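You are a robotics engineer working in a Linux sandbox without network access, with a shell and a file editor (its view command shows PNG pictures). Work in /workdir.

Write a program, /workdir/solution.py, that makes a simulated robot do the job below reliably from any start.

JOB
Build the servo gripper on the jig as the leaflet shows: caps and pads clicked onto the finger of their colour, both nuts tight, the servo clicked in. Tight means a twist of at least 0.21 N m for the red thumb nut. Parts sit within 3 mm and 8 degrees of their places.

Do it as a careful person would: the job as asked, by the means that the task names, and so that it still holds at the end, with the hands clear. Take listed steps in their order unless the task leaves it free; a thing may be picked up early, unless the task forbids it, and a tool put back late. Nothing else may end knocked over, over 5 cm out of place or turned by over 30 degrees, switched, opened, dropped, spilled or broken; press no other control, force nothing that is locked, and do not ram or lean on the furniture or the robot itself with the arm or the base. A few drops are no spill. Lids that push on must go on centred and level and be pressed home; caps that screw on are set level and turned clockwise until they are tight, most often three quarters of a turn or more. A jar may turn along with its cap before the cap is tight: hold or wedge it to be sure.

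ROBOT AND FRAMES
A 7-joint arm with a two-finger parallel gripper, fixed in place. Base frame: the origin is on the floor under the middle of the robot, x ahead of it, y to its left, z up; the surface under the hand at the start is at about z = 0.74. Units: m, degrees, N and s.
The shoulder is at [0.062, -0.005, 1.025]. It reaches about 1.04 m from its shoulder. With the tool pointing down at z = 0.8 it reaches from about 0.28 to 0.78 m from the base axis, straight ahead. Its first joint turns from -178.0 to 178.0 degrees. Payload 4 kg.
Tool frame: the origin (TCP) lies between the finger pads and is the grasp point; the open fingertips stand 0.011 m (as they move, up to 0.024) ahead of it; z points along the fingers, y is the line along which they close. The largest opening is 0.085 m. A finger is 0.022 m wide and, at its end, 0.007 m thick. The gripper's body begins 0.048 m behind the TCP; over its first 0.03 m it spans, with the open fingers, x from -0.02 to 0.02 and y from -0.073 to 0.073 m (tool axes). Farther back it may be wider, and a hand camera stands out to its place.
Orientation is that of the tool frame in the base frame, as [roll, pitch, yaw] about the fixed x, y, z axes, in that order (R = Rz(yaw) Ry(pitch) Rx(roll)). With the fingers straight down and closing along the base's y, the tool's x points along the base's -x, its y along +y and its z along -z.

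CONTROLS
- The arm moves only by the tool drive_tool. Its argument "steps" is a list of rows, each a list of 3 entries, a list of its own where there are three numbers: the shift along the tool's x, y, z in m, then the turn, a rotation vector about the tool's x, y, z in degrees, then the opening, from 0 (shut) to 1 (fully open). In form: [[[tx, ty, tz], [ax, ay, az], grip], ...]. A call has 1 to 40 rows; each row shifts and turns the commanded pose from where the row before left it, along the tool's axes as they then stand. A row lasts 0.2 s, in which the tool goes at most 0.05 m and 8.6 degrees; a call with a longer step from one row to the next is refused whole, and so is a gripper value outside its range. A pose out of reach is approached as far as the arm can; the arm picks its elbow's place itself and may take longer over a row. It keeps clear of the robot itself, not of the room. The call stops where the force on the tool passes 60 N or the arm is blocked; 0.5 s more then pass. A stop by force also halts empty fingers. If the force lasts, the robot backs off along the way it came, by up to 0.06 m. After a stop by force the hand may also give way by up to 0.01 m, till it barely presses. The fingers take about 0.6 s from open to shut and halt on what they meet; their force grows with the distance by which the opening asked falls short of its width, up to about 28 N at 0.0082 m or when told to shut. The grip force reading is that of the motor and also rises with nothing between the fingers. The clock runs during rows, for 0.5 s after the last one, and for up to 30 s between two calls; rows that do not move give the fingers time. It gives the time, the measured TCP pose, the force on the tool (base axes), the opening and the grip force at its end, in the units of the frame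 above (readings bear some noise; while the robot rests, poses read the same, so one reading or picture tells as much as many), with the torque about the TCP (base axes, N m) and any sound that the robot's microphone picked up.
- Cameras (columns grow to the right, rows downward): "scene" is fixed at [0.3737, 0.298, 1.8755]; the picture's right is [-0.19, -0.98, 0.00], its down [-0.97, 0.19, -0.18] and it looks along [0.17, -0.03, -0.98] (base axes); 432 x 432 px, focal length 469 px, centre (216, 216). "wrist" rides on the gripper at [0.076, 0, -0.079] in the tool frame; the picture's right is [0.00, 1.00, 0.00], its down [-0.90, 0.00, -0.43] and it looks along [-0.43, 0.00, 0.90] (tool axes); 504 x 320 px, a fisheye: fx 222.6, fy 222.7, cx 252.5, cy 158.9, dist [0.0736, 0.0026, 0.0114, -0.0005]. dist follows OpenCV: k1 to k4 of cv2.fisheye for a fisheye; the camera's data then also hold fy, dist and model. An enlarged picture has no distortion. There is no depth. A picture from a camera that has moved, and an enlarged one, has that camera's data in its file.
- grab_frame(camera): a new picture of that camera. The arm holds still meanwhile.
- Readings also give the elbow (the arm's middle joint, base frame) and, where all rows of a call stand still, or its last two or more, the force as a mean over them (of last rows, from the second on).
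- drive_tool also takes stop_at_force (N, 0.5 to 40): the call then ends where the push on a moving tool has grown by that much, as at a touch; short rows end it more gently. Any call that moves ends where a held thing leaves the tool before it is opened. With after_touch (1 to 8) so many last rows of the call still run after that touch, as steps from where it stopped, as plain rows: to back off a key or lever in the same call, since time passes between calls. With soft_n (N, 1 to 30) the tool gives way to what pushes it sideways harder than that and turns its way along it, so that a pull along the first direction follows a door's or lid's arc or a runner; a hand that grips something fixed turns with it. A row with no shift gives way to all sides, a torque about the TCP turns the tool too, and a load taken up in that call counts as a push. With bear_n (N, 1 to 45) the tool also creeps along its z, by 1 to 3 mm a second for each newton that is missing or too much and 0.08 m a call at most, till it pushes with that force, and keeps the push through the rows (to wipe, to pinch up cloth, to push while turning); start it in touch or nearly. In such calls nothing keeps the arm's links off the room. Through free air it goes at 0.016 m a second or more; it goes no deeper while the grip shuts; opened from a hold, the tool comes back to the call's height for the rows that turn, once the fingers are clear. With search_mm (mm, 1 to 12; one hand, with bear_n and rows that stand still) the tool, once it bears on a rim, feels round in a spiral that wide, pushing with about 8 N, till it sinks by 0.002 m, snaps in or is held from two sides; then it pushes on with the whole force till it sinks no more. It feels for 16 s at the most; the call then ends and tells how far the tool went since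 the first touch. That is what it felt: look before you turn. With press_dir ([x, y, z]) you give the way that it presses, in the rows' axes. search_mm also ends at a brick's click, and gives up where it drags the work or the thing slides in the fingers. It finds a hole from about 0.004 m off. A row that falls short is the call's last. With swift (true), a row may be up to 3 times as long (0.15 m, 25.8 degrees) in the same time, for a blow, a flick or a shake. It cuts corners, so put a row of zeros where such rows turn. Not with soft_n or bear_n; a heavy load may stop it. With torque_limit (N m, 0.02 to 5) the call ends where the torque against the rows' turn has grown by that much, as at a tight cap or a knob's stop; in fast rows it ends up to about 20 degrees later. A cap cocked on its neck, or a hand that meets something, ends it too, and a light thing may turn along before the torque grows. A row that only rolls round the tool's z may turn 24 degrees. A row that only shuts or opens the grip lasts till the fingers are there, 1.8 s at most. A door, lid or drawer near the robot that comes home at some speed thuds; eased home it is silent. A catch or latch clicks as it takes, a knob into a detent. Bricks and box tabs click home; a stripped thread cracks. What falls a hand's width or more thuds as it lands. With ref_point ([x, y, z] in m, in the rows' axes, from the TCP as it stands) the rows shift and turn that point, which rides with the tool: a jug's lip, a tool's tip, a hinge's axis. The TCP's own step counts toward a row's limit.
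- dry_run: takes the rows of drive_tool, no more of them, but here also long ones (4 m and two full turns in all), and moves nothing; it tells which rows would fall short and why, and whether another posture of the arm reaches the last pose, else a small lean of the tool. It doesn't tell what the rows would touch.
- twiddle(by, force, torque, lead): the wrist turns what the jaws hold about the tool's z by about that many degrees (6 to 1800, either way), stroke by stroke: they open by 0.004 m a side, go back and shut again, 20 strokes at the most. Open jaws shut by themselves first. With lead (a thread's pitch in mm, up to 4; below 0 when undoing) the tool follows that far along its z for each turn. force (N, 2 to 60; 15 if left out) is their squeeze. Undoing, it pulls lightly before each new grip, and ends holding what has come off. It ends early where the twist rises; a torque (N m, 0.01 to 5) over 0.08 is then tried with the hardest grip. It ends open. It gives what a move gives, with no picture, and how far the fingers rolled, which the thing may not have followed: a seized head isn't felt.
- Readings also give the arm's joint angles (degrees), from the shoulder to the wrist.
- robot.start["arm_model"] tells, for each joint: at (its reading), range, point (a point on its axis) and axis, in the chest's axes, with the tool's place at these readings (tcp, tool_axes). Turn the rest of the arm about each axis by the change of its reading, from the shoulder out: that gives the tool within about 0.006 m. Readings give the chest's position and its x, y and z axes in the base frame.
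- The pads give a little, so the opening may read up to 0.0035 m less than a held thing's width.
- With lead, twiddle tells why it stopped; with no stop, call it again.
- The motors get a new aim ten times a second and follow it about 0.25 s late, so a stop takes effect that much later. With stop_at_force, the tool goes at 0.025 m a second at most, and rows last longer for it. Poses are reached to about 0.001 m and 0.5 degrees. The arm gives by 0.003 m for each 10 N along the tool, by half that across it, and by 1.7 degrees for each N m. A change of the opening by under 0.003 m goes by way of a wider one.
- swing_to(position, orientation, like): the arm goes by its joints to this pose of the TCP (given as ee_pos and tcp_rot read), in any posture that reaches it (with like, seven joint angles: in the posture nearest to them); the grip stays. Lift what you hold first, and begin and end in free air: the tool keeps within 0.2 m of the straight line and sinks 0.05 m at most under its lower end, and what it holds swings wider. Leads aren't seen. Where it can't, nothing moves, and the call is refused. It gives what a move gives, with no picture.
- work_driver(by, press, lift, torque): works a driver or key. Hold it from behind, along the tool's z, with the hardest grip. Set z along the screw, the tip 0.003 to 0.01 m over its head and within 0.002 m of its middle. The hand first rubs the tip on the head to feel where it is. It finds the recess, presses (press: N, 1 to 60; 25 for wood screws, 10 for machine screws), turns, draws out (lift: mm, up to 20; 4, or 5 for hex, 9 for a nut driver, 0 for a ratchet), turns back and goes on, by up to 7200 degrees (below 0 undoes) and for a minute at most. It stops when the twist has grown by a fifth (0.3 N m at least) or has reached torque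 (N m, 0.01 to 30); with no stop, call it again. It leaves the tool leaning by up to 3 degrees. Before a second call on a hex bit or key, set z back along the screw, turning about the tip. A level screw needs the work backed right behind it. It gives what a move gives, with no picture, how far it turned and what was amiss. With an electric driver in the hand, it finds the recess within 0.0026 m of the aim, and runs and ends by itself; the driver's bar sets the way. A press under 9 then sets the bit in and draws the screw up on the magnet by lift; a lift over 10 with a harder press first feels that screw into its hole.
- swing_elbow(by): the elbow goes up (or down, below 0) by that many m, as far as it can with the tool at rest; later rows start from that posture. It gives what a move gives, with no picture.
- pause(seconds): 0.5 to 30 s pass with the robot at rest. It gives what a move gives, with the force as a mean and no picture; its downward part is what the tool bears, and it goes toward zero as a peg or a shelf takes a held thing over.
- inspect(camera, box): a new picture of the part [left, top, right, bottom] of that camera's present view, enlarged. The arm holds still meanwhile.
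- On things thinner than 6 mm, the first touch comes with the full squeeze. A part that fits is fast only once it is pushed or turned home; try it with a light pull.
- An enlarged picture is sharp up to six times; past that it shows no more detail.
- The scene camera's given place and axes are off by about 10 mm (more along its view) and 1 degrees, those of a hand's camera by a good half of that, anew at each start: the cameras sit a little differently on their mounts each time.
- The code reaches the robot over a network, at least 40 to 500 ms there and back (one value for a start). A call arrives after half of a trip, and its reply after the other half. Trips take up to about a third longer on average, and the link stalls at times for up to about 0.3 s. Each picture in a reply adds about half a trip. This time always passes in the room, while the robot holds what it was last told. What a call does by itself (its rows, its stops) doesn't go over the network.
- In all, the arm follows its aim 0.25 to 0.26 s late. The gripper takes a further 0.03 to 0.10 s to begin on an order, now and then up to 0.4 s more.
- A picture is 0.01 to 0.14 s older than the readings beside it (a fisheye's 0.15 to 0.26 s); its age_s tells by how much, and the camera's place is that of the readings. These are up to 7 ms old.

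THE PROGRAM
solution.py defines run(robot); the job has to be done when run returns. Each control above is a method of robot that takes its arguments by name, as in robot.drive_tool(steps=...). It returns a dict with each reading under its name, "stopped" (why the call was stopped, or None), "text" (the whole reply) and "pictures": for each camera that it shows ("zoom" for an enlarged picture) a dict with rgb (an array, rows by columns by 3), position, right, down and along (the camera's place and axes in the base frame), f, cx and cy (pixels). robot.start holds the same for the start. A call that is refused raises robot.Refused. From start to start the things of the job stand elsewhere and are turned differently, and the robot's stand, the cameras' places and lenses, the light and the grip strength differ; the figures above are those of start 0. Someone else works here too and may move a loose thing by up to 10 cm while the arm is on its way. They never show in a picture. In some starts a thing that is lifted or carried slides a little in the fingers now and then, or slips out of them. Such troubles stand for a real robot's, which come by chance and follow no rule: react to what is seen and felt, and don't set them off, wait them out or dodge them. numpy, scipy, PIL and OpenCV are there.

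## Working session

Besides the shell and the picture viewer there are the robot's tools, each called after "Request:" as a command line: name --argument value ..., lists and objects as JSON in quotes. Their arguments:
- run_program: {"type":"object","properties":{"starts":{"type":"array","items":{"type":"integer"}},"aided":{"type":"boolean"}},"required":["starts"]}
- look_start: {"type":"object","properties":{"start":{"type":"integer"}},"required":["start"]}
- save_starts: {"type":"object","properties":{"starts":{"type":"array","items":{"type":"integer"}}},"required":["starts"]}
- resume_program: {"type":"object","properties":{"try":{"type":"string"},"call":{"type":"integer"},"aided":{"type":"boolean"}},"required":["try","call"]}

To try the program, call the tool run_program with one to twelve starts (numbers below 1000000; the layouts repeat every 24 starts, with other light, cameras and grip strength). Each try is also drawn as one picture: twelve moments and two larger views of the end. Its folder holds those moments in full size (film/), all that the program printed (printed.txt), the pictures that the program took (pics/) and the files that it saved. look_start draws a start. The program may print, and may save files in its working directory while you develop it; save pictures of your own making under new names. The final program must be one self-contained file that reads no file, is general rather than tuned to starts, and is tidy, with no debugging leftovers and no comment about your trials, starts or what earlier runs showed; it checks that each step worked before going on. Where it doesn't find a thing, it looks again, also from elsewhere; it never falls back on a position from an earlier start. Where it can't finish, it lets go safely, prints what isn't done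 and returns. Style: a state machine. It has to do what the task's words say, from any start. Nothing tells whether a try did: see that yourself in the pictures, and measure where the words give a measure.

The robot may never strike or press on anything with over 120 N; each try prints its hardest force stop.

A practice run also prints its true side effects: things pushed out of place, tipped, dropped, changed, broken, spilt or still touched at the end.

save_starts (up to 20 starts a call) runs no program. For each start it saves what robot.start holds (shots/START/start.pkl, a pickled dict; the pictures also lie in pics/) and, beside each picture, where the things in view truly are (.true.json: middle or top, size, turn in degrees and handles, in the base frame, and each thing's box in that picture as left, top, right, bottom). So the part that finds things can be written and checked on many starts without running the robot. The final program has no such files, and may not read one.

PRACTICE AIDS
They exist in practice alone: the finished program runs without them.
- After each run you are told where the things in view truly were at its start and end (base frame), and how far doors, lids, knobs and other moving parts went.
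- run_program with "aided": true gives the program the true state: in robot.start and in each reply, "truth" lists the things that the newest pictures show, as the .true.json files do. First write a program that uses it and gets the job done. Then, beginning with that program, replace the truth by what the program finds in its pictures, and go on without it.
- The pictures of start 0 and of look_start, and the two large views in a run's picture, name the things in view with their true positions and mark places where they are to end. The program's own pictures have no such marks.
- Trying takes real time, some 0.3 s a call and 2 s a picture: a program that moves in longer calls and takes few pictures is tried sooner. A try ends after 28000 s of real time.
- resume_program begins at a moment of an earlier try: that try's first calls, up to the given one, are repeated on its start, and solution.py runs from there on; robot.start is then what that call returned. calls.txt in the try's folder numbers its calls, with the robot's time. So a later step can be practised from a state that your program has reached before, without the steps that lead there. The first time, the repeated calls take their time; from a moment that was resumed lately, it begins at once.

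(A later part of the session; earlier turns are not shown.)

```bash
cd /workdir && cat src/i_build.py | head -420
```

```text
# ---------------------------------------------------------------- the state machine

SURVEY_HEIGHT = TABLE_Z + 290
SURVEY_SPOTS = [(0, 150), (-300, 180), (-280, -60), (0, -120), (270, -60), (280, 180)]
CALIBRATION_VIEWS = [(0, 24, 290, 12, 125), (100, 0, 260, 20, 125), (0, 0, 280, 25, 125), (-100, 0, 260, 20, 125),
                     (-55, 0, 160, 25, 75)]
SEARCH_SPOTS = [(x, y) for x in (-450, -300, -150, 0, 170, 340) for y in (-110, 50, 210)]
ABOVE_PINS = 12.0
STROKE, PITCH, TIGHT = 300.0, 1.0, 0.3
MOST_ATTEMPTS, MOST_TROUBLES, MOST_STROKES = 16, 8, 14


class Builder:
    """Each state is a method that returns the next state, or None at the end."""

    def __init__(self, robot):
        self.arm = Arm(robot)
        self.model = self.arm.model
        self.camera = Camera(robot, self.arm)
        self.todo = list(LEAFLET)
        self.frames, self.doubts = {}, []
        self.bench = self.grasp = self.trouble = None
        self.begin_step()

    def begin_step(self):
        self.tried, self.unsearched, self.last_seen = [], list(SEARCH_SPOTS), None
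        self.suspects, self.examined, self.fallen = [], [], False
        self.attempts = self.troubles = 0

    def run(self):
        state = self.find_jig
        while state:
            try:
                state = state()
            except (Trouble, self.arm.robot.Refused) as trouble:
                self.trouble, self.troubles = trouble, self.troubles + 1
                if self.troubles > MOST_TROUBLES + 2:
                    state = self.report
                elif self.troubles > MOST_TROUBLES or self.bench is None:
                    state = self.give_up
                else:
                    state = self.lost if isinstance(trouble, Dropped) else self.recover

    # ------------------------------------------------------------ getting to know the place

    def find_jig(self):
        start = self.model.azimuth(self.arm.pose[:3, 3])
        for offset in (0, 45, -45, 90, -90):
            azimuth = start + offset
            pose = frame((*self.model.shoulder[:2] + 400 * direction(azimuth), SURVEY_HEIGHT + 10),
                         pointing_down(azimuth, 15))
            if offset or not self.arm.swing(pose):
                self.arm.move(pose)
            for guess in jig_guesses(self.camera.wide(190)):
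                if self.model.radius(guess[:3, 3]) < 750:
                    view = self.camera.look(carry(guess, at_height(box((0, 0), 110, 140), 0)))
                    for yaw in (0, 180):
                        trace = trace_jig(view, guess @ flat(0, 0, 0, yaw) @ flat(*-JIG.middle))
                        if trace:
                            self.frames["jig"] = flat(*trace[0][:2, 3], TABLE_Z + JIG_HEIGHT, yaw_of(trace[0]))
                            return self.calibrate
        raise Trouble("the jig isn't found")

    def calibrate(self):
        jig, views, traces = self.frames["jig"], [], []
        middle = carry(jig, JIG.middle)
        for twist, lean, distance, slant, half in CALIBRATION_VIEWS:
            pose = self.camera.pose_to_see(middle, distance, self.model.azimuth(middle) + twist, lean, slant)
            if self.model.posture(pose) is None or self.arm.move(pose, ease=3):
                continue
            self.arm.rest()
            view = self.camera.look(carry(jig, at_height(box(JIG.middle[:2], min(half, 95), half), 0)))
            self.camera.average_mount(view)
            trace = trace_jig(view, jig)
            if trace:
                views.append(view)
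                traces.append(trace[1])
                if len(views) >= 3:
                    self.camera.error, jig, miss = calibrate(views, traces, jig)
        if len(views) < 3 or miss > 0.3:
            raise Trouble("the camera can't be calibrated on the jig")
        self.frames["jig"], self.palette = jig, Palette(views[0], jig)
        return self.survey

    def vantage(self, spot, height=SURVEY_HEIGHT - TABLE_Z):
        """A pose, high above everything, from which the camera has a spot of the table in view."""
        azimuth = self.model.azimuth(spot)
        lean = np.clip((self.model.radius(spot) - 400) / 12, 0, 28)
        pose = self.camera.pose_to_see(spot, height + 100, azimuth, lean, 10)
        radius = np.clip(self.model.radius(pose[:3, 3]), 300, 640)
        return frame((*self.model.shoulder[:2] + radius * direction(azimuth), TABLE_Z + height), pose[:3, :3])

    def survey(self):
        jig, views = self.frames["jig"], []
        self.arm.move(raised(self.arm.aim, 120))
        for spot in SURVEY_SPOTS:
            self.arm.move(self.vantage(carry(jig, (*spot, -JIG_HEIGHT))))
            self.arm.rest()
            views.append(self.camera.wide(160))
        self.bench = Bench(jig, self.palette, views)
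        self.planner = Planner(self.model, self.bench)
        return self.choose

    # ------------------------------------------------------------ taking a part

    @property
    def target(self):
        return self.frames[self.step.on] @ self.step.place

    def travel(self, goal, load=None):
        first, *level = self.planner.way(self.arm, goal, load)
        up = self.arm.line(self.arm.aim, first, 30, ease=1) if first[2, 3] > self.arm.aim[2, 3] + 1 else []
        stopped = self.arm.follow(up + level + self.arm.line(level[-1], goal, 30, ease=2))
        if stopped:
            raise Trouble(stopped)

    def unwind(self):
        """Brings the arm, with the hand empty, back to its usual posture."""
        azimuth = self.model.azimuth(self.frames["jig"][:3, 3])
        place = (*self.model.shoulder[:2] + 400 * direction(azimuth), SURVEY_HEIGHT + 10)
        self.travel(frame(place, pointing_down(azimuth + self.arm.twist)))
        if not self.arm.swing(frame(place, pointing_down(azimuth))):
            raise Trouble("the arm can't get back to its usual posture")
        return self.choose

    def choose(self):
        if not self.todo:
            return self.finish
        if self.arm.wound_up:
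            return self.unwind
        self.step = self.todo[0]
        if self.suspects:
            return self.examine
        things = [thing for thing in self.bench.loose if thing.kind is self.step.kind and not self.fallen]
        plans = [(self.planner.grasp(thing, self.target, self.tried), thing) for thing in things]
        plans = [(grasp, thing) for grasp, thing in plans if grasp]
        if not plans:
            return self.search
        self.grasp, self.thing = min(plans, key=lambda plan: plan[0].cost - 100 * min(plan[1].score, 0.8)
                                     + apart(plan[1].pose, self.target) / 100)
        return self.approach

    def search(self):
        """Looks at one more patch of the table, beginning where the part was last seen."""
        if not self.unsearched:
            self.trouble = f"no {self.step.kind.name} is found that the hand can take"
            return self.give_up
        jig = self.frames["jig"]
        start = carry(inverse(jig), self.arm.aim[:3, 3] if self.last_seen is None else self.last_seen)[:2]
        spot = min(self.unsearched, key=lambda spot: np.linalg.norm(spot - start))
        self.unsearched.remove(spot)
        self.arm.opening = FULL_OPENING
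        self.travel(self.vantage(carry(jig, (*spot, -JIG_HEIGHT)), 220))
        return self.look_round

    def look_round(self):
        """Notes what lies below the camera, and the places where the part may lie out of its upright pose."""
        bench, kind = self.bench, self.step.kind
        self.arm.rest()
        view = self.camera.wide(130)
        twins = [thing for thing in bench.loose if thing.kind is kind]
        new = [thing for thing in bench.take_in(view) if thing.kind is kind and not any(map(thing.overlaps, twins))]
        if self.fallen:
            bench.loose = [thing for thing in bench.loose if thing not in new]
        if self.fallen or not new:
            sight = Sight(view, bench, kind, view.ground(view.centre, TABLE_Z)[0])
            self.suspects = [spot for spot in [thing.centre + 8 * UP for thing in new] + sight.suspects()
                             if self.model.radius(spot) < 950]
        return self.choose

    def examine(self):
        """Looks at a suspect place from several sides, to learn whether and how the part lies there."""
        kind, spot, sights = self.step.kind, self.suspects.pop(0), []
        if any(np.linalg.norm((spot - other)[:2]) < 15 for other in self.examined):
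            return self.choose
        self.examined.append(spot)
        self.arm.opening = FULL_OPENING
        for pose in self.planner.viewpoints(self.camera, spot, 160 + kind.radius):
            self.travel(pose)
            self.arm.rest()
            view = self.camera.look(spot + (1.2 * kind.radius + 25) * np.vstack([np.eye(3)[:2], -np.eye(3)[:2]]))
            sights.append(Sight(view, self.bench, kind, spot))
        pose, score = fallen_pose(sights, kind, spot) if len(sights) > 1 else (None, 0)
        if score < 0.35:
            return self.choose
        self.thing, self.suspects, self.examined = Thing(kind, pose), [], []
        self.fallen = angle_between(pose[:3, 2], UP) > (20 if kind.radius < 30 else 4) or pose[2, 3] > TABLE_Z + 4
        if self.fallen:
            return self.rescue
        self.thing.pose = flat(*self.thing.centre[:2], TABLE_Z, yaw_of(pose)) @ flat(*-kind.middle)
        self.bench.loose.append(self.thing)
        return self.choose

    def rescue(self):
        """Prepares to take a fallen part to a free place and stand it up there."""
        self.count_attempt()
        self.suspects = [carry(self.thing.pose, self.thing.kind.skin[:, :3].mean(0))]
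        self.grasp = self.planner.rescue(self.thing, self.tried)
        if self.grasp is None:
            raise Trouble(f"the fallen {self.thing.kind.name} can't be gripped")
        return self.pick

    def count_attempt(self):
        self.attempts += 1
        if self.attempts > MOST_ATTEMPTS:
            self.troubles = MOST_TROUBLES
            raise Trouble(f"the {self.step.kind.name} can't be taken and fitted")

    def approach(self):
        """Looks at the part again from close above it."""
        bench, expected = self.bench, self.thing
        self.count_attempt()
        self.arm.opening, self.last_seen = FULL_OPENING, expected.centre
        self.travel(self.grasp.hover)
        self.arm.rest()
        view = self.camera.look(carry(expected.pose, expected.kind.corners(30)))
        bench.loose.remove(expected)
        things = [thing for thing in bench.take_in(view)
                  if thing.kind is expected.kind and np.linalg.norm(thing.centre - expected.centre) < 30]
        self.thing = min(things or [expected], key=lambda thing: np.linalg.norm(thing.centre - expected.centre))
        self.thing.pose, share = settle(view, self.thing)
        bench.loose = [thing for thing in bench.loose if thing is not self.thing]
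        if share < (0.4 if things else 0.55):
            bench.take_in(self.camera.wide(170))
            return self.choose
        bench.loose = [thing for thing in bench.loose if not thing.overlaps(self.thing)] + [self.thing]
        self.grasp = self.planner.grasp(self.thing, self.target, self.tried)
        if self.grasp is None:
            return self.choose
        return self.pick if apart(self.grasp.hover, self.arm.aim) < 25 else self.approach

    def pick(self):
        arm, grasp, thing = self.arm, self.grasp, self.thing
        arm.opening = grasp.opening
        self.travel(grasp.hover)
        x, y, z = carry(grasp.grip, thing.kind.skin[:, :3]).T
        top = z[(np.abs(x) < 12) & (np.abs(y) > grasp.hold.width / 2 - 3)].min(initial=tip_depth(grasp.opening) - 8)
        above = grasp.pose @ flat(0, 0, top - tip_depth(grasp.opening) - 6)
        touched = arm.feel(above, 5, 5)
        if not touched:
            arm.trim(above, 1.0)
            touched = arm.feel(grasp.pose, 4, 2.5) and np.linalg.norm(arm.pose[:3, 3] - grasp.pose[:3, 3]) > 2.5
        if not touched:
            arm.grip(0)
        if touched or not grasp.hold.width - 5 < arm.gap < grasp.hold.width + (3 if grasp.builds else 15):
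            self.tried.append(grasp.pose)
            arm.grip(grasp.opening)
            arm.move(grasp.hover)
            return self.choose
        self.bench.loose = [other for other in self.bench.loose if other is not thing]
        off = (inverse(grasp.pose) @ arm.pose)[:3, 3]
        self.grip, self.misses, arm.loaded = flat(-off[0], 0, -off[2]) @ grasp.grip, 0, True
        arm.move(raised(arm.aim, 30), 8, 0)
        return self.carry_over if grasp.builds else self.park

    def park(self):
        """Puts the part down where it is easy to grip."""
        arm, kind = self.arm, self.step.kind
        tool = self.planner.parking(kind, self.grasp.hold, self.grip, arm.aim, self.target)
        self.travel(raised(tool, 30), (kind, self.grip))
        if not arm.feel(raised(tool, 4), 4, 5):
            arm.feel(raised(tool, -2), 3, 1.5)
        arm.grip(arm.gap + 14)
        arm.move(arm.aim @ flat(0, 0, -HOVER), 25)
        place = tool @ self.grip
        if self.fallen or tilt_of(place) > 5:
            self.fallen, self.suspects = True, [carry(place, kind.skin[:, :3].mean(0))]
            self.last_seen, self.unsearched = self.suspects[0], list(SEARCH_SPOTS)
        else:
            self.bench.loose.append(Thing(kind, flat(*place[:2, 3], TABLE_Z, yaw_of(place)), 0.8))
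        return self.choose

    # ------------------------------------------------------------ fitting it

    def carry_over(self):
        cost, self.place, self.play = self.planner.seat(self.step.kind, self.grasp.hold, self.grip, self.target)
        self.travel(raised(self.place @ inverse(self.grip), self.step.lead + ABOVE_PINS), (self.step.kind, self.grip))
        return self.align

    def align(self):
        """Measures how the part sits in the fingers."""
        kind = self.step.kind
        self.arm.rest()
        view = self.camera.look(carry(self.arm.pose @ self.grip, kind.corners(12)))
        self.grip, share = held_pose(view, kind, self.grip)
        self.seat = self.place @ inverse(self.grip)
        if tilt_of(self.seat) > 8:
            raise Trouble(f"the {kind.name} has slid too far in the fingers")
        return self.insert

    def height(self):
        """How far the held part still is above its place."""
        return self.arm.pose[2, 3] - self.seat[2, 3]

    def insert(self):
        arm, step = self.arm, self.step
        arm.heard = ""
        above = raised(self.seat, step.lead + 2)
        if not arm.feel(above, 3, 2.5):
            arm.trim(above, 0.6)
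            if not arm.feel(raised(self.seat, step.lead - 3.5), 6, 1.2) and step.fit != "screw":
                if arm.force[2] < 3 or self.height() < step.lead - 2.2:
                    arm.feel(raised(self.seat, -2), 8, 2)
        self.misses += 1
        if self.misses % 2 == 0 and self.height() > 3 and step.fit != "screw":
            arm.follow([arm.aim] * 3, bear_n=10, search_mm=4)
        if self.height() < (step.lead + 0.5 if step.fit == "screw" else 3):
            return {"loose": self.release, "click": self.click, "screw": self.screw}[step.fit]
        arm.move(raised(arm.aim, self.seat[2, 3] + step.lead + ABOVE_PINS - arm.aim[2, 3]), 5)
        if self.misses >= 4:
            raise Trouble(f"the {step.kind.name} doesn't go in")
        return self.align

    def click(self):
        """Presses the part home till it is heard to snap."""
        arm = self.arm
        for depth, force in ((10, 20), (25, 35)):
            arm.feel(raised(self.seat, -depth), force, 1.5)
            if "snap" in arm.heard or "click" in arm.heard:
                return self.release
        raise Trouble(f"the {self.step.kind.name} doesn't click in")

    def screw(self):
        """Runs the nut down, stroke by stroke, till it bears on the cover."""
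        arm, width, turned = self.arm, self.grasp.hold.width, 0
        for _ in range(MOST_STROKES):
            sweep = STROKE / 2 + arm.joints[6]
            bears = arm.roll(sweep, np.clip(self.height(), 0, sweep / 360 * PITCH), torque_limit=0.12)
            turned += 0 if bears else sweep
            arm.grip(width + 8)
            if bears and turned > 180 * self.step.lead / PITCH:
                arm.roll(30 * round(arm.joints[6] / 30 - 1) or 30)
                return self.tighten
            arm.roll(-STROKE)
            arm.grip(width - 3.5)
            if arm.gap < width - 2.8:
                raise Dropped("the nut has come off its stud")
        self.doubts.append("a thumb nut doesn't run down")
        return self.release

    def tighten(self):
        arm = self.arm
        for _ in range(3):
            reply = arm.call("twiddle", by=300, force=15, torque=TIGHT, lead=PITCH)
            arm.opening = arm.gap
            if "rose to the torque" in reply["text"]:
                return self.release
        self.doubts.append("a thumb nut isn't tight")
        return self.release

    def release(self):
        arm = self.arm
        arm.move(raised(arm.aim, max(0, arm.pose[2, 3] - arm.aim[2, 3])), 3, 0)
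        arm.grip(self.grasp.hold.width + 2 * max(self.play, 2))
        arm.move(raised(arm.aim, 60), 15)
        return self.check

    def check(self):
        kind = self.step.kind
        self.arm.grip(FULL_OPENING)
        view = self.camera.look(carry(self.place, kind.corners(12)))
        pose, share = locate(view, kind, self.place)
        self.frames[kind.name] = pose if share > 0.5 and apart(pose, self.place) < 1.2 else self.place
        self.bench.built.append(Thing(kind, self.place))
        self.todo.pop(0)
        self.begin_step()
        return self.choose

    # ------------------------------------------------------------ troubles and the end

    def lost(self):
        """Looks for a part that has left the fingers."""
        arm = self.arm
        self.last_seen, self.unsearched = carry(arm.pose @ self.grip, self.step.kind.middle), list(SEARCH_SPOTS)
        self.fallen, self.suspects, self.examined = True, [], []
        arm.grip(arm.opening)
        arm.move(raised(arm.aim, 50))
        arm.opening = FULL_OPENING
        self.travel(self.vantage(np.r_[self.last_seen[:2], TABLE_Z], 200))
        return self.look_round

    def recover(self):
        """Rises clear of whatever stopped the step, puts down what is held and begins the step anew."""
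        arm = self.arm
        arm.move(raised(arm.aim, 30), 10)
        if abs(arm.joints[6]) > MOST_TWIST - 10:
            arm.roll(25 * np.sign(arm.joints[6]), rate=8)
        if self.grasp:
            self.tried.append(self.grasp.pose)
        return self.park if arm.loaded else self.choose

    def give_up(self):
        arm = self.arm
        if arm.loaded:
            arm.feel(raised(arm.aim, TABLE_Z - arm.aim[2, 3]), 4, 5)
            arm.grip(arm.gap + 10)
        arm.move(raised(arm.aim, max(0, SURVEY_HEIGHT - 100 - arm.aim[2, 3])), 15)
        return self.report

    def finish(self):
        self.travel(self.vantage(self.frames["jig"][:3, 3]))
        return self.report

    def report(self):
        if self.todo:
            print(f"Stopped: {self.trouble}. Not fitted: {', '.join(step.kind.name for step in self.todo)}.")
        elif self.doubts:
            print(f"All parts are on, but: {'; '.join(self.doubts)}.")
        else:
            print("The gripper is built.")


def run(robot):
    Builder(robot).run()
```

```bash
cd /workdir && cat src/c_arm.py src/d_cam.py
```

```text
# ---------------------------------------------------------------- the arm

FULL_OPENING = 85.0


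class Trouble(Exception):
    """A step can't go on as planned."""


class Dropped(Trouble):
    """The held part has left the fingers."""


def tip_depth(gap):
    """How far the fingertips stand ahead of the TCP at this opening."""
    return 24.3 - 57 * (1 - np.sqrt(1 - ((gap / 2 - 6) / 57) ** 2))


class Kinematics:
    """The arm's joints, to tell beforehand which poses are in easy reach."""

    def __init__(self, start):
        model = start["arm_model"]
        chest = frame(1000 * np.array(start["chest position"]), np.array(start["chest axes"]).T)
        self.zero = np.array(model["at"])
        self.limits = np.array(model["range"])
        self.points = carry(chest, 1000 * np.array(model["point"]))
        self.axes = np.array(model["axis"]) @ chest[:3, :3].T
        self.axes /= np.linalg.norm(self.axes, axis=1)[:, None]
        self.tool = chest @ frame(1000 * np.array(model["tcp"]), np.array(model["tool_axes"]).T)
        self.shoulder = np.r_[self.points[0, :2], self.points[1, 2]]
        self.hand_length = np.linalg.norm(self.tool[:3, 3] - self.points[5])
        upper, fore = np.linalg.norm(np.diff(self.points[[1, 3, 5]], axis=0), axis=1)
        self.span = [np.sqrt(upper ** 2 + fore ** 2 + 2 * upper * fore * np.cos(np.radians(bend)))
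                     for bend in (self.limits[3, 1] - 8, self.limits[3, 0] + 20)]

    def azimuth(self, position):
        return heading(position[:2] - self.shoulder[:2])

    def radius(self, position):
        return np.linalg.norm(position[:2] - self.shoulder[:2])

    def twist(self, pose):
        """How far the camera's side of the hand is turned from facing outward."""
        return wrap(tool_yaw(pose) - self.azimuth(pose[:3, 3]))

    def in_span(self, pose):
        wrist = pose[:3, 3] - self.hand_length * pose[:3, 2]
        return self.span[0] < np.linalg.norm(wrist - self.shoulder) < self.span[1]

    def forward(self, angles):
        pose, points, axes = np.eye(4), [], []
        turns = Rotation.from_rotvec(self.axes * (angles - self.zero)[:, None], degrees=True).as_matrix()
        for point, axis, rotation in zip(self.points, self.axes, turns):
            points.append(carry(pose, point))
            axes.append(pose[:3, :3] @ axis)
            pose = pose @ frame(point - rotation @ point, rotation)
        return pose @ self.tool, np.array(points), np.array(axes)

    def posture(self, pose):
        """Joint angles with the elbow up that reach the pose, or None."""
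        if not self.in_span(pose):
            return None
        low, high = self.limits[:, 0] + 5, self.limits[:, 1] - 5
        angles = np.clip([self.azimuth(pose[:3, 3]), 45, 0, 70, 0, 60, self.twist(pose)], low, high)
        for _ in range(40):
            reached, points, axes = self.forward(angles)
            error = np.r_[pose[:3, 3] - reached[:3, 3], 300 * np.radians(turn_of(pose @ inverse(reached)))]
            if np.linalg.norm(error) < 1:
                return angles
            jacobian = np.r_[np.cross(axes, reached[:3, 3] - points).T, 300 * axes.T]
            step = np.degrees(jacobian.T @ np.linalg.solve(jacobian @ jacobian.T + 100 * np.eye(6), error))
            angles = np.clip(angles + step * min(1, 20 / np.abs(step).max()), low, high)
        return None


class Arm:
    """Moves the tool to poses of the base frame. aim is the pose last commanded, pose the measured one."""

    def __init__(self, robot):
        self.robot = robot
        self.model = Kinematics(robot.start)
        self.opening, self.loaded, self.heard = FULL_OPENING, False, ""
        self.note(robot.start)
        self.aim = self.pose

    def note(self, reply):
        rotation = Rotation.from_euler("xyz", reply["tcp_rot"], degrees=True).as_matrix()
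        self.pose = frame(1000 * np.array(reply["ee_pos"]), rotation)
        self.force, self.torque = np.array(reply["ft_force"]), np.array(reply["torque"])
        self.gap = 1000 * reply["finger_gap"]
        self.joints = np.array(reply["joint angles"])
        self.heard += "".join(line for line in reply["text"].splitlines() if line.startswith("heard"))
        if self.loaded and (self.gap < 3 or "left the tool" in reply["text"]):
            self.loaded, self.aim = False, self.pose
            raise Dropped("the part left the fingers")
        return reply

    @property
    def twist(self):
        return self.joints[6] + wrap(self.model.twist(self.aim) - self.joints[6])

    @property
    def wound_up(self):
        return abs(self.joints[2]) > 45 or abs(self.joints[4]) > 80 or self.joints[5] < 0

    def call(self, control, **arguments):
        """Runs a control that moves the tool by itself."""
        reply = self.note(getattr(self.robot, control)(**arguments))
        self.aim = self.pose
        return reply

    def rest(self, seconds=0.5):
        self.note(self.robot.pause(seconds=seconds))

    def swing(self, pose):
        """Goes through free air to the pose, in a posture with the elbow up."""
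        posture = self.model.posture(pose)
        if posture is None:
            return False
        angles = Rotation.from_matrix(pose[:3, :3]).as_euler("xyz", degrees=True)
        try:
            reply = self.call("swing_to", position=(pose[:3, 3] / 1000).tolist(), orientation=angles.tolist(),
                              like=posture.tolist())
        except self.robot.Refused:
            return False
        if reply["stopped"] or np.linalg.norm(self.pose[:3, 3] - pose[:3, 3]) > 3:
            return False
        self.aim = pose
        return True

    def line(self, start, goal, step=40.0, angle=8.0, ease=0):
        """Poses from start to goal; the hand turns the way that keeps its last joint in range."""
        twist = self.twist + wrap(self.model.twist(start) - self.twist)
        end = twist + wrap(self.model.twist(goal) - twist)
        if abs(end) > 195 and abs(end - twist) > 20:
            end = wrap(end)
        spin = end - twist + wrap(self.model.azimuth(goal[:3, 3]) - self.model.azimuth(start[:3, 3]))
        bend = turn_of(start[:3, :3].T @ turn(0, 0, -spin) @ goal[:3, :3])
        shift = goal[:3, 3] - start[:3, 3]
        rows = max(np.linalg.norm(shift) / step, np.hypot(spin, 1.2 * np.linalg.norm(bend)) / angle, 1e-3)
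        slowing = 0.5 ** np.arange(1, ease + 1)
        speeds = np.r_[np.ones(int(np.ceil(max(0, rows - slowing.sum())))), slowing]
        return [frame(start[:3, 3] + s * shift, turn(0, 0, s * spin) @ start[:3, :3] @ turn(*s * bend))
                for s in np.cumsum(speeds) / speeds.sum()]

    def follow(self, poses, **options):
        """Runs through the poses, one a row. Returns why the arm stopped, or None."""
        for first in range(0, len(poses), 40):
            part = [self.aim] + poses[first:first + 40]
            steps = [inverse(a) @ b for a, b in zip(part, part[1:])]
            rows = [[(s[:3, 3] / 1000).tolist(), turn_of(s).tolist(), self.opening / FULL_OPENING] for s in steps]
            reply = self.note(self.robot.drive_tool(steps=rows, **options))
            stopped = reply["stopped"] or ("out of reach" if "out of reach" in reply["text"] else None)
            self.aim = self.pose if stopped or "bear_n" in options else part[-1]
            if stopped:
                return stopped
        return None

    def move(self, goal, step=40.0, ease=2, **options):
        return self.follow(self.line(self.aim, goal, step, ease=ease), **options)

    def feel(self, goal, force, step=3.0):
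        """Goes slowly toward the goal and stops at a touch."""
        return self.move(goal, step, 0, stop_at_force=force)

    def trim(self, goal, tolerance):
        """In free air near the goal: takes out what the measured pose still lacks."""
        for gain in (0.7, 0.5, 0.5, 0.4):
            lack = inverse(self.pose) @ goal
            shift, angles = lack[:3, 3], turn_of(lack)
            if max(np.linalg.norm(shift * (1, 1, 0.5)), 1.5 * np.linalg.norm(angles)) < tolerance:
                return
            self.aim = goal @ inverse(nudge(gain * np.r_[shift, angles]))
            self.move(goal, 1.5, 0)

    def roll(self, angle, sink=0.0, rate=23.0, **options):
        """Turns the tool about its own axis, clockwise seen from behind, while it sinks along it."""
        shares = np.linspace(0, 1, 1 + int(np.ceil(abs(angle) / rate)))[1:]
        return self.follow([self.aim @ flat(0, 0, share * sink, share * angle) for share in shares], **options)

    def grip(self, opening):
        self.opening, self.loaded = float(np.clip(opening, 0, FULL_OPENING)), False
        return self.follow([self.aim])

# ---------------------------------------------------------------- the hand camera

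def given_pose(picture):
    axes = np.array([picture["right"], picture["down"], picture["along"]]).T
    return frame(1000 * np.array(picture["position"]), Rotation.from_matrix(axes).as_matrix())


def hand_hulls(gap):
    """Convex point sets, in the tool's frame, that enclose the fingers and the hand's body."""
    tip, half = tip_depth(gap), gap / 2
    pad = [(x, y, z) for x in (-11, 11) for y, z in ((half, tip), (half + 7, tip), (half + 8, tip - 16),
                                                     (half, tip - 38), (half + 20, tip - 38))]
    links = [(x, y, z) for x in (-20, 20) for y, z in ((half, tip - 40), (half + 32, tip - 40),
                                                       (5, -50), (74, -50), (5, -70), (74, -70))]
    body = [(x, y, z) for x in (-38, 38) for y in (-45, 45) for z in (-50, -70)]
    return [np.array(points, float) * (1, side, 1) for points in (pad, links) for side in (1, -1)] + [np.array(body)]


class View:
    """An enlarged picture, with the camera's corrected pose and that of the tool."""

    def __init__(self, picture, camera):
        self.rgb = np.asarray(picture["rgb"], np.float32)
        self.level = np.log(self.rgb + 20)
        self.shape = self.rgb.shape[:2]
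        self.hands = {}
        self.given = given_pose(picture)
        self.given_focal = picture["f"]
        self.centre = np.array([picture["cx"], picture["cy"]]) - 0.5
        self.tool = self.given @ inverse(camera.mount)
        self.gap = camera.arm.gap
        self.correct(camera.error)

    def correct(self, error):
        self.pose = self.given @ nudge(error)
        self.eye = self.pose[:3, 3]
        self.focal = self.given_focal * (1 + error[6] / 100)

    def project(self, points):
        local = (np.asarray(points, float) - self.eye) @ self.pose[:3, :3]
        return local[..., :2] / np.maximum(local[..., 2:], 1) * self.focal + self.centre

    def ground(self, pixels, z):
        """Where the rays of these pixels meet the height z."""
        pixels = np.atleast_2d(pixels)
        rays = at_height((pixels - self.centre) / self.focal, 1) @ self.pose[:3, :3].T
        return self.eye + rays * ((z - self.eye[2]) / np.minimum(rays[:, 2], -0.05))[:, None]

    def scale(self, point):
        """Pixels per mm at a point."""
        return self.focal / max(1, (point - self.eye) @ self.pose[:3, 2])

    def holds(self, pixels, margin=0):
        return ((pixels >= margin) & (pixels <= np.array(self.shape[::-1]) - 1 - margin)).all(-1)

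    def sample(self, image, pixels, outside=0):
        pixels = np.asarray(pixels, np.float32)
        return cv2.remap(image, pixels[..., 0], pixels[..., 1], cv2.INTER_LINEAR, borderValue=[outside] * 3)

    def pick(self, mask, pixels):
        """The mask at these pixels; False outside the picture."""
        column, row = np.clip(np.rint(pixels), 0, np.array(self.shape[::-1]) - 1).astype(int).T
        return mask[row, column] & self.holds(pixels)

    def paint(self, hulls, grow=0):
        """The mask of some convex point sets."""
        mask = np.zeros(self.shape, np.uint8)
        for points in hulls:
            pixels = np.clip(np.rint(self.project(points)), -20000, 20000).astype(np.int32)
            cv2.fillConvexPoly(mask, cv2.convexHull(pixels), 1)
        return grown(mask, grow)

    def hand(self, grow=0):
        if grow not in self.hands:
            self.hands[grow] = self.paint([carry(self.tool, hull) for hull in hand_hulls(self.gap)], grow)
        return self.hands[grow]

    def profiles(self, image, points, normals, reach):
        """Image values across the edges through the points, every half pixel up to reach on either side."""
        pixels = self.project(points)
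        ways = self.project(points + 0.1 * normals[:, 1]) - pixels
        ways /= np.linalg.norm(ways, axis=1)[:, None] + 1e-9
        across = np.c_[ways[:, 1], -ways[:, 0]]
        across *= np.where(((self.project(points + 0.1 * normals[:, 0]) - pixels) * across).sum(1) < 0, -1, 1)[:, None]
        offsets = np.arange(-round(2 * reach), round(2 * reach) + 1) / 2
        grid = pixels[:, None] + offsets[:, None] * across[:, None]
        values = sum(self.sample(image, grid + side * ways[:, None]) for side in (-1, 0, 1)) / 3
        return pixels, across, offsets, values, self.holds(grid, 1).all(1)


def grown(mask, pixels):
    size = 2 * int(round(abs(pixels))) + 1
    kernel = cv2.getStructuringElement(cv2.MORPH_ELLIPSE, (size, size))
    return (cv2.dilate if pixels > 0 else cv2.erode)(mask.astype(np.uint8), kernel) > 0


def peaks(strength, offsets, weights=1.0):
    """For each profile: the offset of its best peak, and that peak's strength (0 if there is none)."""
    middle = strength[:, 1:-1]
    tops = np.where((middle >= strength[:, :-2]) & (middle > strength[:, 2:]), middle, 0)
    best = np.argmax(tops * (weights * np.ones_like(strength))[:, 1:-1], 1)
    rows = np.arange(len(best))
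    a, b, c = (strength[rows, best + k] for k in range(3))
    return offsets[best + 1] + np.clip(0.25 * (a - c) / (a - 2 * b + c - 1e-9), -0.5, 0.5), tops[rows, best]


class Camera:
    """The hand camera. error: its true pose against the given one, and its focal error in per cent."""

    def __init__(self, robot, arm):
        self.robot, self.arm = robot, arm
        self.lens = robot.start["pictures"]["wrist"]
        self.mounts = [inverse(arm.pose) @ given_pose(self.lens)]
        self.mount = self.mounts[0]
        self.error = np.zeros(7)

    def average_mount(self, view):
        self.mounts.append(inverse(self.arm.pose) @ view.given)
        rotation = Rotation.from_matrix([m[:3, :3] for m in self.mounts[1:]]).mean().as_matrix()
        self.mount = frame(np.mean([m[:3, 3] for m in self.mounts[1:]], 0), rotation)

    def enlarge(self, corners):
        reply = self.robot.inspect(camera="wrist", box=[int(c) for c in corners])
        return View(reply["pictures"]["zoom"], self)

    def wide(self, half_width):
        """A picture of what lies clear of the fingers."""
        middle = self.lens["cx"]
        return self.enlarge([middle - half_width, 0, middle + half_width, self.lens["cy"] + 45])

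    def look(self, points):
        """A picture that takes in the points."""
        local = carry(inverse(self.arm.pose @ self.mount @ nudge(self.error)), points)
        radius = np.linalg.norm(local[:, :2], axis=1) + 1e-9
        angle = np.arctan2(radius, local[:, 2])
        bent = angle * (1 + sum(k * angle ** (2 * i + 2) for i, k in enumerate(self.lens["dist"])))
        pixels = local[:, :2] * (self.lens["f"] * bent / radius)[:, None] + (self.lens["cx"], self.lens["cy"])
        size = np.array(self.lens["rgb"].shape[1::-1])
        middle = np.clip((pixels.min(0) + pixels.max(0)) / 2, 40, size - 40)
        half = np.clip(np.abs(pixels - middle).max(0), 40, 190)
        return self.enlarge(np.r_[np.maximum(middle - half, 0), np.minimum(middle + half, size)])

    def pose_to_see(self, point, distance, yaw, lean=0.0, slant=20.0, side=0.0):
        """The tool pose that has the point at a distance from the camera, so many degrees off the tool's axis."""
        rotation = pointing_down(yaw, lean)
        return frame(point - rotation @ (distance * turn(side, -slant, 0)[:, 2] + self.mount[:3, 3]), rotation)
```

```bash
cd /workdir && cat src/f_see.py src/g_bench.py
```

```text
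# ---------------------------------------------------------------- finding parts by colour and shape

HUES = {"red": (-22, 25), "orange": (-62, -22), "brass": (-100, -62), "green": (-170, -115), "blue": (95, 150)}


@dataclass(eq=False)
class Thing:
    """A part and where it was last seen."""
    kind: Kind
    pose: np.ndarray
    score: float = 1.0

    @property
    def centre(self):
        return carry(self.pose, self.kind.middle)

    @property
    def rank(self):
        """Of two parts seen in one place, the larger is the likelier: the other may be a piece of it."""
        return self.score + 0.004 * min(self.kind.radius, 75)

    def overlaps(self, other):
        small, large = sorted((self, other), key=lambda thing: thing.kind.radius)
        points = carry(inverse(large.pose) @ small.pose, small.kind.cloud)
        return (large.kind.top(points) > 0).mean() > 0.15

    def mask(self, view):
        image = np.zeros(view.shape, np.uint8)
        for solid in self.kind.solids:
            for z in np.linspace(solid.low, solid.high, 2 + int((solid.high - solid.low) / 3)):
                pixels = view.project(carry(self.pose, at_height(solid.outline, z)))
                cv2.fillPoly(image, [np.clip(np.rint(pixels), -20000, 20000).astype(np.int32)], 1)
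        return image > 0


def tints(view, blur):
    """Red and blue against green, and the brightness, all as logarithms."""
    level = np.log(cv2.GaussianBlur(view.rgb, (0, 0), blur) + 6)
    return level[..., ::2] - level[..., 1:2], level.mean(2)


class Palette:
    """Sorts pixels by colour, with the jig as the standard of white."""

    def __init__(self, view, jig):
        tint, level = tints(view, 1.5)
        hand = view.hand(10)
        zones = [view.paint([carry(jig, at_height(box((0, 30), 105 + d, 135 + d), 0))]) & ~hand for d in (-6, 15, 50)]
        self.white = np.median(tint[zones[0]], 0)
        around = zones[2] & ~zones[1] & (np.abs((tint - self.white).mean(2) + 0.1) < 0.06)
        self.table = np.median(tint[around], 0) - self.white
        self.level = np.median(level[around])

    def sort(self, view):
        tint, level = tints(view, 0.8)
        tint -= self.white
        hue = np.degrees(np.arctan2(tint[..., 1], tint[..., 0]))
        strength = np.linalg.norm(tint, axis=2)
        masks = {name: (hue > low) & (hue <= high) & (strength > (0.42 if name == "green" else 0.33))
                 for name, (low, high) in HUES.items()}
        share = tint @ self.table / (self.table @ self.table)
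        aside = np.linalg.norm(tint - share[..., None] * self.table, axis=2)
        table = (share > 0.55) & (aside < 0.09) & ~masks["green"]
        if table.mean() > 0.05:
            self.level = np.median(level[table])
        grey = (strength < 0.3) & ~(table & (level > self.level - 0.9))
        masks["black"] = grey & (level < self.level - 0.45)
        masks["white"] = grey & ~masks["black"] & (share < 0.55) & (aside < 0.09)
        masks["table"] = table & ~masks["black"]
        return masks


def silhouette(kind, pose, eye, cell, size):
    """The outline that a part hides of the table, seen from the eye, on a grid round its middle."""
    image = np.zeros((size, size), np.uint8)
    centre = carry(pose, kind.middle)[:2]
    for solid in kind.solids if kind is not SPACER else [Solid(SPACER.outline, 12, 12)]:
        if solid.colour != "":
            for z in np.linspace(solid.low, solid.high, 2 + int((solid.high - solid.low) / 4)):
                points = carry(pose, at_height(solid.outline, z))
                ground = eye[:2] + (points[:, :2] - eye[:2]) * ((eye[2] - pose[2, 3]) / (eye[2] - points[:, 2:]))
                cv2.fillPoly(image, [np.rint(16 * ((ground - centre) / cell + size // 2)).astype(np.int32)], 1, shift=4)
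    return image


def match_shape(view, kind, mask, seen, spot, reach):
    """The pose within reach of a spot on the table at which the part best fills the mask, and how well."""
    cell = float(np.clip(kind.radius / 20, 0.7, 2.0))
    slope = np.linalg.norm(spot[:2] - view.eye[:2]) / (view.eye[2] - spot[2] - kind.height)
    half, span = int((1.1 * kind.radius + slope * kind.height + 5) / cell), int(reach / cell) + 1
    steps = cell * np.arange(-half - span, half + span + 1)
    pixels = view.project(np.dstack([*np.meshgrid(steps, steps), np.zeros((len(steps),) * 2)]) + spot)
    known = view.sample(seen.astype(np.float32), pixels)
    filled = view.sample((mask & seen).astype(np.float32), pixels)

    def at(yaw):
        pose = flat(*spot, yaw) @ flat(*-kind.middle)
        shape = silhouette(kind, pose, view.eye, cell, 2 * half + 1)
        ring = grown(shape, 4 / cell) & ~grown(shape, 1)
        inside, shown, outside = (cv2.matchTemplate(image, zone.astype(np.float32), cv2.TM_CCORR) / zone.sum()
                                  for image, zone in ((filled, shape), (known, shape), (filled, ring)))
        score = inside + 0.3 * (1 - shown) - outside
        row, column = np.unravel_index(score.argmax(), score.shape)
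        return score.max(), yaw, flat(cell * (column - span), cell * (row - span), 0) @ pose

    if kind.period < 90:
        return at(0)[::2]
    stride = 8 if kind.radius > 30 else 15
    best = max(map(at, np.arange(0, kind.period, stride)), key=lambda found: found[0])
    return max(map(at, best[1] + stride * np.linspace(-0.5, 0.5, 5)), key=lambda found: found[0])[::2]


def blobs_like(view, masks, seen, kind):
    """Patches of the part's colour and roughly its size that the table surrounds: mask, patch and its spot."""
    mask = masks[kind.colour] & seen
    if kind.colour == "black":
        mask |= masks["white"] & seen
    elif kind in FINGERS.values():
        gap = min(15, 9 * view.focal / (view.eye[2] - TABLE_Z))
        mask |= grown(grown(mask, gap), -gap) & ~masks["table"] & seen
    count, labels, stats, middles = cv2.connectedComponentsWithStats(mask.astype(np.uint8))
    area = cv2.contourArea(kind.outline.astype(np.float32))
    for label in np.flatnonzero(stats[1:, cv2.CC_STAT_AREA] > 25) + 1:
        spot = np.r_[view.ground(middles[label], TABLE_Z + kind.height / 2)[0, :2], TABLE_Z]
        scale, blob = view.scale(spot), labels == label
        if scale < 0.35 or not 0.35 < (blob & masks[kind.colour]).sum() / scale ** 2 / area < 5:
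            continue
        near = grown(blob, min(2 * scale, 4))
        border = grown(near, min(4 * scale, 10)) & ~near & seen
        cut = near[[0, -1]].any() or near[:, [0, -1]].any() or (near & view.hand(6)).any()
        if (border & masks["table"]).sum() > 0.3 * border.sum() and not (cut and kind.radius < 40):
            yield mask, blob, spot


def with_horn(view, masks, thing):
    """The servo, turned so that its white horn is where the picture has it; None if it has none."""
    horn = SERVO.solids[-1]
    poses = [thing.pose, thing.pose @ flat(0, 0, 0, 180)]
    shares = [view.pick(masks["white"], view.project(carry(pose, along(horn.outline, horn.high, 2)[0] * (0.6, 1, 1)))).mean()
              for pose in poses]
    return Thing(SERVO, poses[np.argmax(shares)], thing.score + 0.1) if max(shares) > 0.5 else None


def find_things(view, masks, seen):
    """The parts that stand on the table, as far as the picture shows them."""
    found = []
    for kind in KINDS:
        for mask, blob, spot in blobs_like(view, masks, seen, kind):
            score, pose = match_shape(view, kind, mask, seen, spot, 6 + 0.4 * kind.radius)
            thing = Thing(kind, pose, score)
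            thing = with_horn(view, masks, thing) if kind is SERVO else thing
            if thing and thing.score > 0.68:
                found.append((thing, blob))
    things, taken = [], np.zeros(view.shape, bool)
    for thing, blob in sorted(found, key=lambda pair: -pair[0].rank):
        shape = thing.mask(view)
        if (shape & taken).sum() < 0.4 * shape.sum():
            things.append(thing)
            taken |= grown(shape, 2)
    return things


# ---------------------------------------------------------------- measuring a part by its edges

ON_TABLE = (5, 5, 0.01, 0.01, 0.01, 5)


def model_edges(view, kind, pose, metal=False):
    """Points of the part's edges that the camera can see, with their normals and directions, in its frame."""
    eye = carry(inverse(pose), view.eye)
    spacing = float(np.clip(kind.radius / 20, 0.8, 3))
    edges = [along(outline, z, min(spacing, 1.2)) for outline, z in kind.rims]
    for solid in kind.solids:
        if solid.sharp and (solid.colour != "" or metal or solid is kind.solids[0]):
            top, normals = along(solid.outline, solid.high, spacing)
            side = (solid.high - solid.low) * ((eye - top) * normals).sum(1) / (eye[2] - solid.high)
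            plain = (side < 0) | (side > 1.5)
            edges.append((top[plain], normals[plain]))
            if solid.colour != "" or solid is kind.solids[0]:
                edges.append((at_height(top[side > 0, :2], solid.low), normals[side > 0]))
    points, normals = (np.vstack(part) for part in zip(*edges))
    rays = (eye - points) / (eye - points)[:, 2:]
    way = (points + 0.4 * normals)[:, None] + np.arange(1, kind.height + 1)[:, None] * rays[:, None]
    free = (kind.top(way) < way[..., 2] + 0.01).all(1)
    world = carry(pose, points)
    between = np.abs(carry(inverse(view.tool), world)[:, 1]) < view.gap / 2 - 1
    in_hand = between & (carry(inverse(view.tool), world)[:, 2] < tip_depth(view.gap) + 15)
    pixels = view.project(world)
    free &= view.holds(pixels, 3) & (in_hand | ~view.pick(view.hand(4), pixels))
    return points[free], np.stack([normals, np.cross((0, 0, 1), normals)], 1)[free]


def edge_scores(view, kind, poses, blur, metal=False):
    """For each pose: how strongly the picture has edges where the part would have them."""
    points, normals = model_edges(view, kind, poses[len(poses) // 2], metal)
    if len(points) < 10:
        return np.zeros(len(poses))
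    sigma = max(0.8, blur * view.scale(poses[0][:3, 3]))
    image = cv2.GaussianBlur(view.level, (0, 0), sigma) * sigma
    first = poses[len(poses) // 2]
    ways = view.project(carry(first, points + 0.1 * normals[:, 1])) - view.project(carry(first, points))
    ways /= np.linalg.norm(ways, axis=1)[:, None] + 1e-9
    pixels = view.project(points @ poses[:, :3, :3].transpose(0, 2, 1) + poses[:, None, :3, 3])
    across, down = (view.sample(np.gradient(image, axis=axis), pixels) for axis in (1, 0))
    strength = np.linalg.norm(across * ways[:, 1:] - down * ways[:, :1], axis=2)
    return (strength / (strength + 0.06)).mean(1)


def fit_edges(view, kind, pose, spread, pivot=None, reaches=(1.0, 0.6)):
    """Fits a part's pose to the picture's edges. spread: how far it may shift and turn about the pivot's axes.

    Returns the pose and the share of the edges that were found.
    """
    pivot = pose @ flat(*kind.middle) if pivot is None else pivot
    local, spread, x, share = inverse(pivot) @ pose, np.array(spread, float), np.zeros(6), 0.0
    for reach in reaches:
        points, normals = model_edges(view, kind, pose)
        if len(points) < 12:
            return pose, 0.0
        scale = view.scale(carry(pose, kind.middle))
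        pixels, across, offsets, values, inside = view.profiles(
            view.level, carry(pose, points), normals @ pose[:3, :3].T, reach * scale + 3)
        slope = np.linalg.norm(ndimage.gaussian_filter1d(values, 2, axis=1, order=1, mode="nearest"), axis=2)
        offset, strength = peaks(slope[:, 3:-3], offsets[3:-3], 1 / (1 + (offsets[3:-3] / (reach * scale + 1)) ** 2))
        good = inside & (strength > 0.008)
        found, weight = pixels + offset[:, None] * across, np.minimum(strength / 0.03, 1) * good

        def misses(x):
            return ((view.project(carry(pivot @ nudge(x * spread) @ local, points)) - found) * across).sum(1) / scale

        for _ in range(4):
            robust = np.sqrt(weight / (1 + (misses(x) / (reach / 4)) ** 2) * 30 / len(points)) / 0.12
            x = least_squares(lambda x: np.r_[robust * misses(x), x], x, max_nfev=3).x
        pose = pivot @ nudge(x * spread) @ local
        share = (good & (np.abs(misses(x)) < 0.25 + 0.5 / scale)).sum() / max(inside.sum(), 1)
    return pose, share


def best_of(view, kind, pivot, pose, steps, blur):
    """The pose, among those that the steps about the pivot lead to, that the picture's edges favour."""
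    poses = pivot @ nudges(steps) @ (inverse(pivot) @ pose)
    return poses[np.argmax(edge_scores(view, kind, poses, blur))]


def locate(view, kind, pose, reach=3.0):
    """The exact pose of a level part that is near the given one, and the share of its edges found."""
    shifts = np.linspace(-reach, reach, 2 * int(reach / 0.6) + 1)
    swing = kind.period / 2 if kind.period < 90 else min(12, 50 * reach / kind.radius)
    yaws = np.linspace(-swing, swing, 2 * int(swing * kind.radius / 40) + 1)
    pose = best_of(view, kind, pose @ flat(*kind.middle), pose, lattice(shifts, shifts, 0, 0, 0, yaws), 0.4)
    return fit_edges(view, kind, pose, ON_TABLE)


def settle(view, thing):
    """Measures a part on the table; a plate may lie either way round."""
    fits = [locate(view, thing.kind, thing.pose @ flat(0, 0, 0, yaw))
            for yaw in ((0, 180) if thing.kind in (PALM, COVER) else (0,))]
    return max(fits, key=lambda fit: edge_scores(view, thing.kind, fit[0][None], 0.3, metal=True)[0])


def held_pose(view, kind, grip):
    """Where a part sits in the fingers, against the tool, and the share of its edges found."""
    pivot = view.tool @ flat(0, 0, tip_depth(view.gap) - 5)
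    spin = 8 if 0 < kind.period < 90 else 1
    tip = 1.0 if kind.radius > 30 else 0.3
    pose = view.tool @ grip
    steps = lattice(np.arange(-1.5, 1.6, 0.5), (-0.5, 0, 0.5), 0, 0, (-tip, 0, tip), np.linspace(-spin, spin, 9))
    firm = fit_edges(view, kind, best_of(view, kind, pivot, pose, steps, 0.35), (2, 0.5, 0.2, 0.3, tip, spin), pivot)
    slid = firm[0]
    for size, blur in ((1, 0.8), (0.3, 0.35)):
        tips = np.linspace(-20, 20, 27 if kind.radius > 30 else 11)
        steps = size * lattice(np.arange(-12, 12.1, 1), 0, np.arange(-8, 8.1, 2), 0, tips, 0)
        slid = best_of(view, kind, pivot, slid, steps, blur)
    slid = fit_edges(view, kind, slid, (3, 0.5, 3, 0.5, 4, spin), pivot)
    change = inverse(pivot) @ slid[0] @ inverse(firm[0]) @ pivot
    moved = np.linalg.norm(change[:3, 3]) > 2 or np.linalg.norm(turn_of(change)) > 2.5 or slid[1] > firm[1] + 0.2
    pose, share = slid if moved and slid[1] > firm[1] + 0.12 else firm
    return inverse(view.tool) @ pose, share


# ---------------------------------------------------------------- what stands on the table

LEAFLET_WIDTH, LEAFLET_LENGTH, LEAFLET_SLOPE = 425.0, 300.0, 60.0
MAP_CELL = 5.0
LOW_CLUTTER, TALL_CLUTTER = 25.0, 130.0


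class Bench:
    """The jig with what is built on it, the loose parts, the leaflet and whatever else is in the way."""

    def __init__(self, jig, palette, views):
        self.jig, self.palette = jig, palette
        self.plate = Thing(JIG, raised(jig, -JIG_HEIGHT))
        self.loose, self.built = [], []
        across, away = np.meshgrid(np.arange(-700, 600, MAP_CELL), np.arange(-300, 500, MAP_CELL))
        self.places = carry(self.plate.pose, np.dstack([across, away, 0 * away]))
        sights = [(view, palette.sort(view)) for view in views]
        table = np.any([self.charted(view, grown(grown(masks["table"], -4), 4)) for view, masks in sights], 0)
        pale = np.any([self.charted(view, masks["white"] & ~view.hand(6) & ~grown(self.plate.mask(view), 3))
                       for view, masks in sights], 0)
        self.board = self.find_leaflet(np.where(table, -1.0, 1.0 * pale))
        _, labels, stats, _ = cv2.connectedComponentsWithStats(table.astype(np.uint8))
        hull = cv2.convexHull(cv2.findNonZero(np.uint8(labels == 1 + np.argmax(stats[1:, cv2.CC_STAT_AREA]))))[:, 0]
        self.edge = self.places[hull[:, 1], hull[:, 0], :2].astype(np.float32)
        self.clutter = grown(cv2.fillConvexPoly(np.zeros(table.shape, np.uint8), hull, 1), -3)
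        self.clutter &= np.any([self.charted(view, ~view.hand(6)) for view in views], 0)
        for view in views:
            self.take_in(view)

    def charted(self, view, mask):
        return view.sample(mask.astype(np.float32), view.project(self.places)) > 0.5

    def find_leaflet(self, paleness):
        """Points on the leaflet's face, from the straight foot that it has on the table behind the jig."""
        cells = lattice(*[np.arange(-55, 56)] * 2)[:, ::-1] * MAP_CELL
        behind = carry(inverse(self.jig), self.places)[..., 1] > JIG_PLATE[:, 1].max()
        best = (0, None)
        for yaw in range(-40, 41, 2):
            x, y = (cells @ turn(0, 0, yaw)[:2, :2]).T
            beside = np.abs(x) - LEAFLET_WIDTH / 2
            weights = (np.abs(y) < 15) * (beside < 25) * np.where((y > 0) & (beside < 0), 1.0, -1.0)
            score = cv2.filter2D(paleness, -1, weights.reshape(111, 111), borderType=cv2.BORDER_CONSTANT) * behind
            if score.max() > best[0]:
                best = (score.max(), flat(*self.places.reshape(-1, 3)[score.argmax()], yaw_of(self.jig) + yaw))
        if best[1] is None:
            raise Trouble("the leaflet isn't found")
        x, up = lattice(np.linspace(-1, 1, 89) * (LEAFLET_WIDTH / 2 + 6), np.linspace(0, LEAFLET_LENGTH, 41)).T
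        return carry(best[1], np.c_[x, up[:, None] * direction(LEAFLET_SLOPE)] - (0, 3, 0))

    def take_in(self, view):
        """Brings the list of loose parts up to date with a picture, and returns the parts that it shows."""
        masks = self.palette.sort(view)
        known = grown(self.plate.mask(view), 2) | view.paint([self.board], 2)
        seen = ~view.hand(6) & ~(known & (masks["white"] | masks["black"]))
        for thing in self.built:
            seen &= ~thing.mask(view)
        for thing in list(self.loose):
            shape = thing.mask(view)
            whole = view.holds(view.project(carry(thing.pose, thing.kind.cloud))).mean() > 0.7
            if whole and (shape & seen & masks["table"]).sum() > (0.9 if thing.kind is SPACER else 0.6) * shape.sum():
                self.loose.remove(thing)
        found = [thing for thing in find_things(view, masks, seen)
                 if self.on_table(thing.centre[None], -5) and self.enter(thing)]
        for thing in self.loose:
            known |= thing.mask(view)
        bare = grown(grown(masks["table"], -3), 3) | grown(known, 8)
        self.clutter &= ~self.charted(view, bare & ~view.hand(6))
        return found

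    def enter(self, thing):
        """Lists a part unless a likelier one has its place."""
        rivals = [other for other in self.loose if thing.overlaps(other)]
        if any(other.rank > thing.rank + (0.15 if other.kind is thing.kind else 0) for other in rivals):
            return False
        self.loose = [other for other in self.loose if other not in rivals] + [thing]
        return True

    @property
    def things(self):
        return [self.plate] + self.built + self.loose

    def obstacles(self, but=None, clutter=LOW_CLUTTER):
        """Points on the top of all that stands on the table. clutter: the height taken for unknown things."""
        things = [thing for thing in self.things if thing is not but]
        unknown = self.places[grown(grown(self.clutter, -1), 1)] + (0, 0, clutter)
        return np.vstack([self.board, unknown] + [carry(thing.pose, thing.kind.cloud) for thing in things])

    def terrain(self, reach):
        """The map of the greatest height within so many cells."""
        points = self.obstacles(clutter=TALL_CLUTTER)
        heights = np.full(self.clutter.shape, TABLE_Z)
        np.maximum.at(heights, self.indices(points), points[:, 2])
        return ndimage.maximum_filter(heights, 2 * reach + 1)

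    def on_table(self, points, margin):
        return all(cv2.pointPolygonTest(self.edge, (float(x), float(y)), True) > margin for x, y in points[:, :2])

    def indices(self, points):
        """The rows and the columns of the map at which these points lie."""
        cells = np.rint((points - self.places[0, 0]) @ self.plate.pose[:3, 1::-1] / MAP_CELL).astype(int)
        return tuple(np.clip(cells[..., k], 0, self.clutter.shape[k] - 1) for k in (0, 1))

    def was_bare(self, points):
        """Whether these points lie on the table, clear of the things that are not part of the job."""
        corners = np.column_stack(self.indices(at_height(self.edge, 0))[::-1]).astype(np.int32)
        top = cv2.fillConvexPoly(np.zeros(self.clutter.shape, np.uint8), corners, 1)
        return (grown(top, -1) & ~grown(grown(self.clutter, -1), 5))[self.indices(points)]
```

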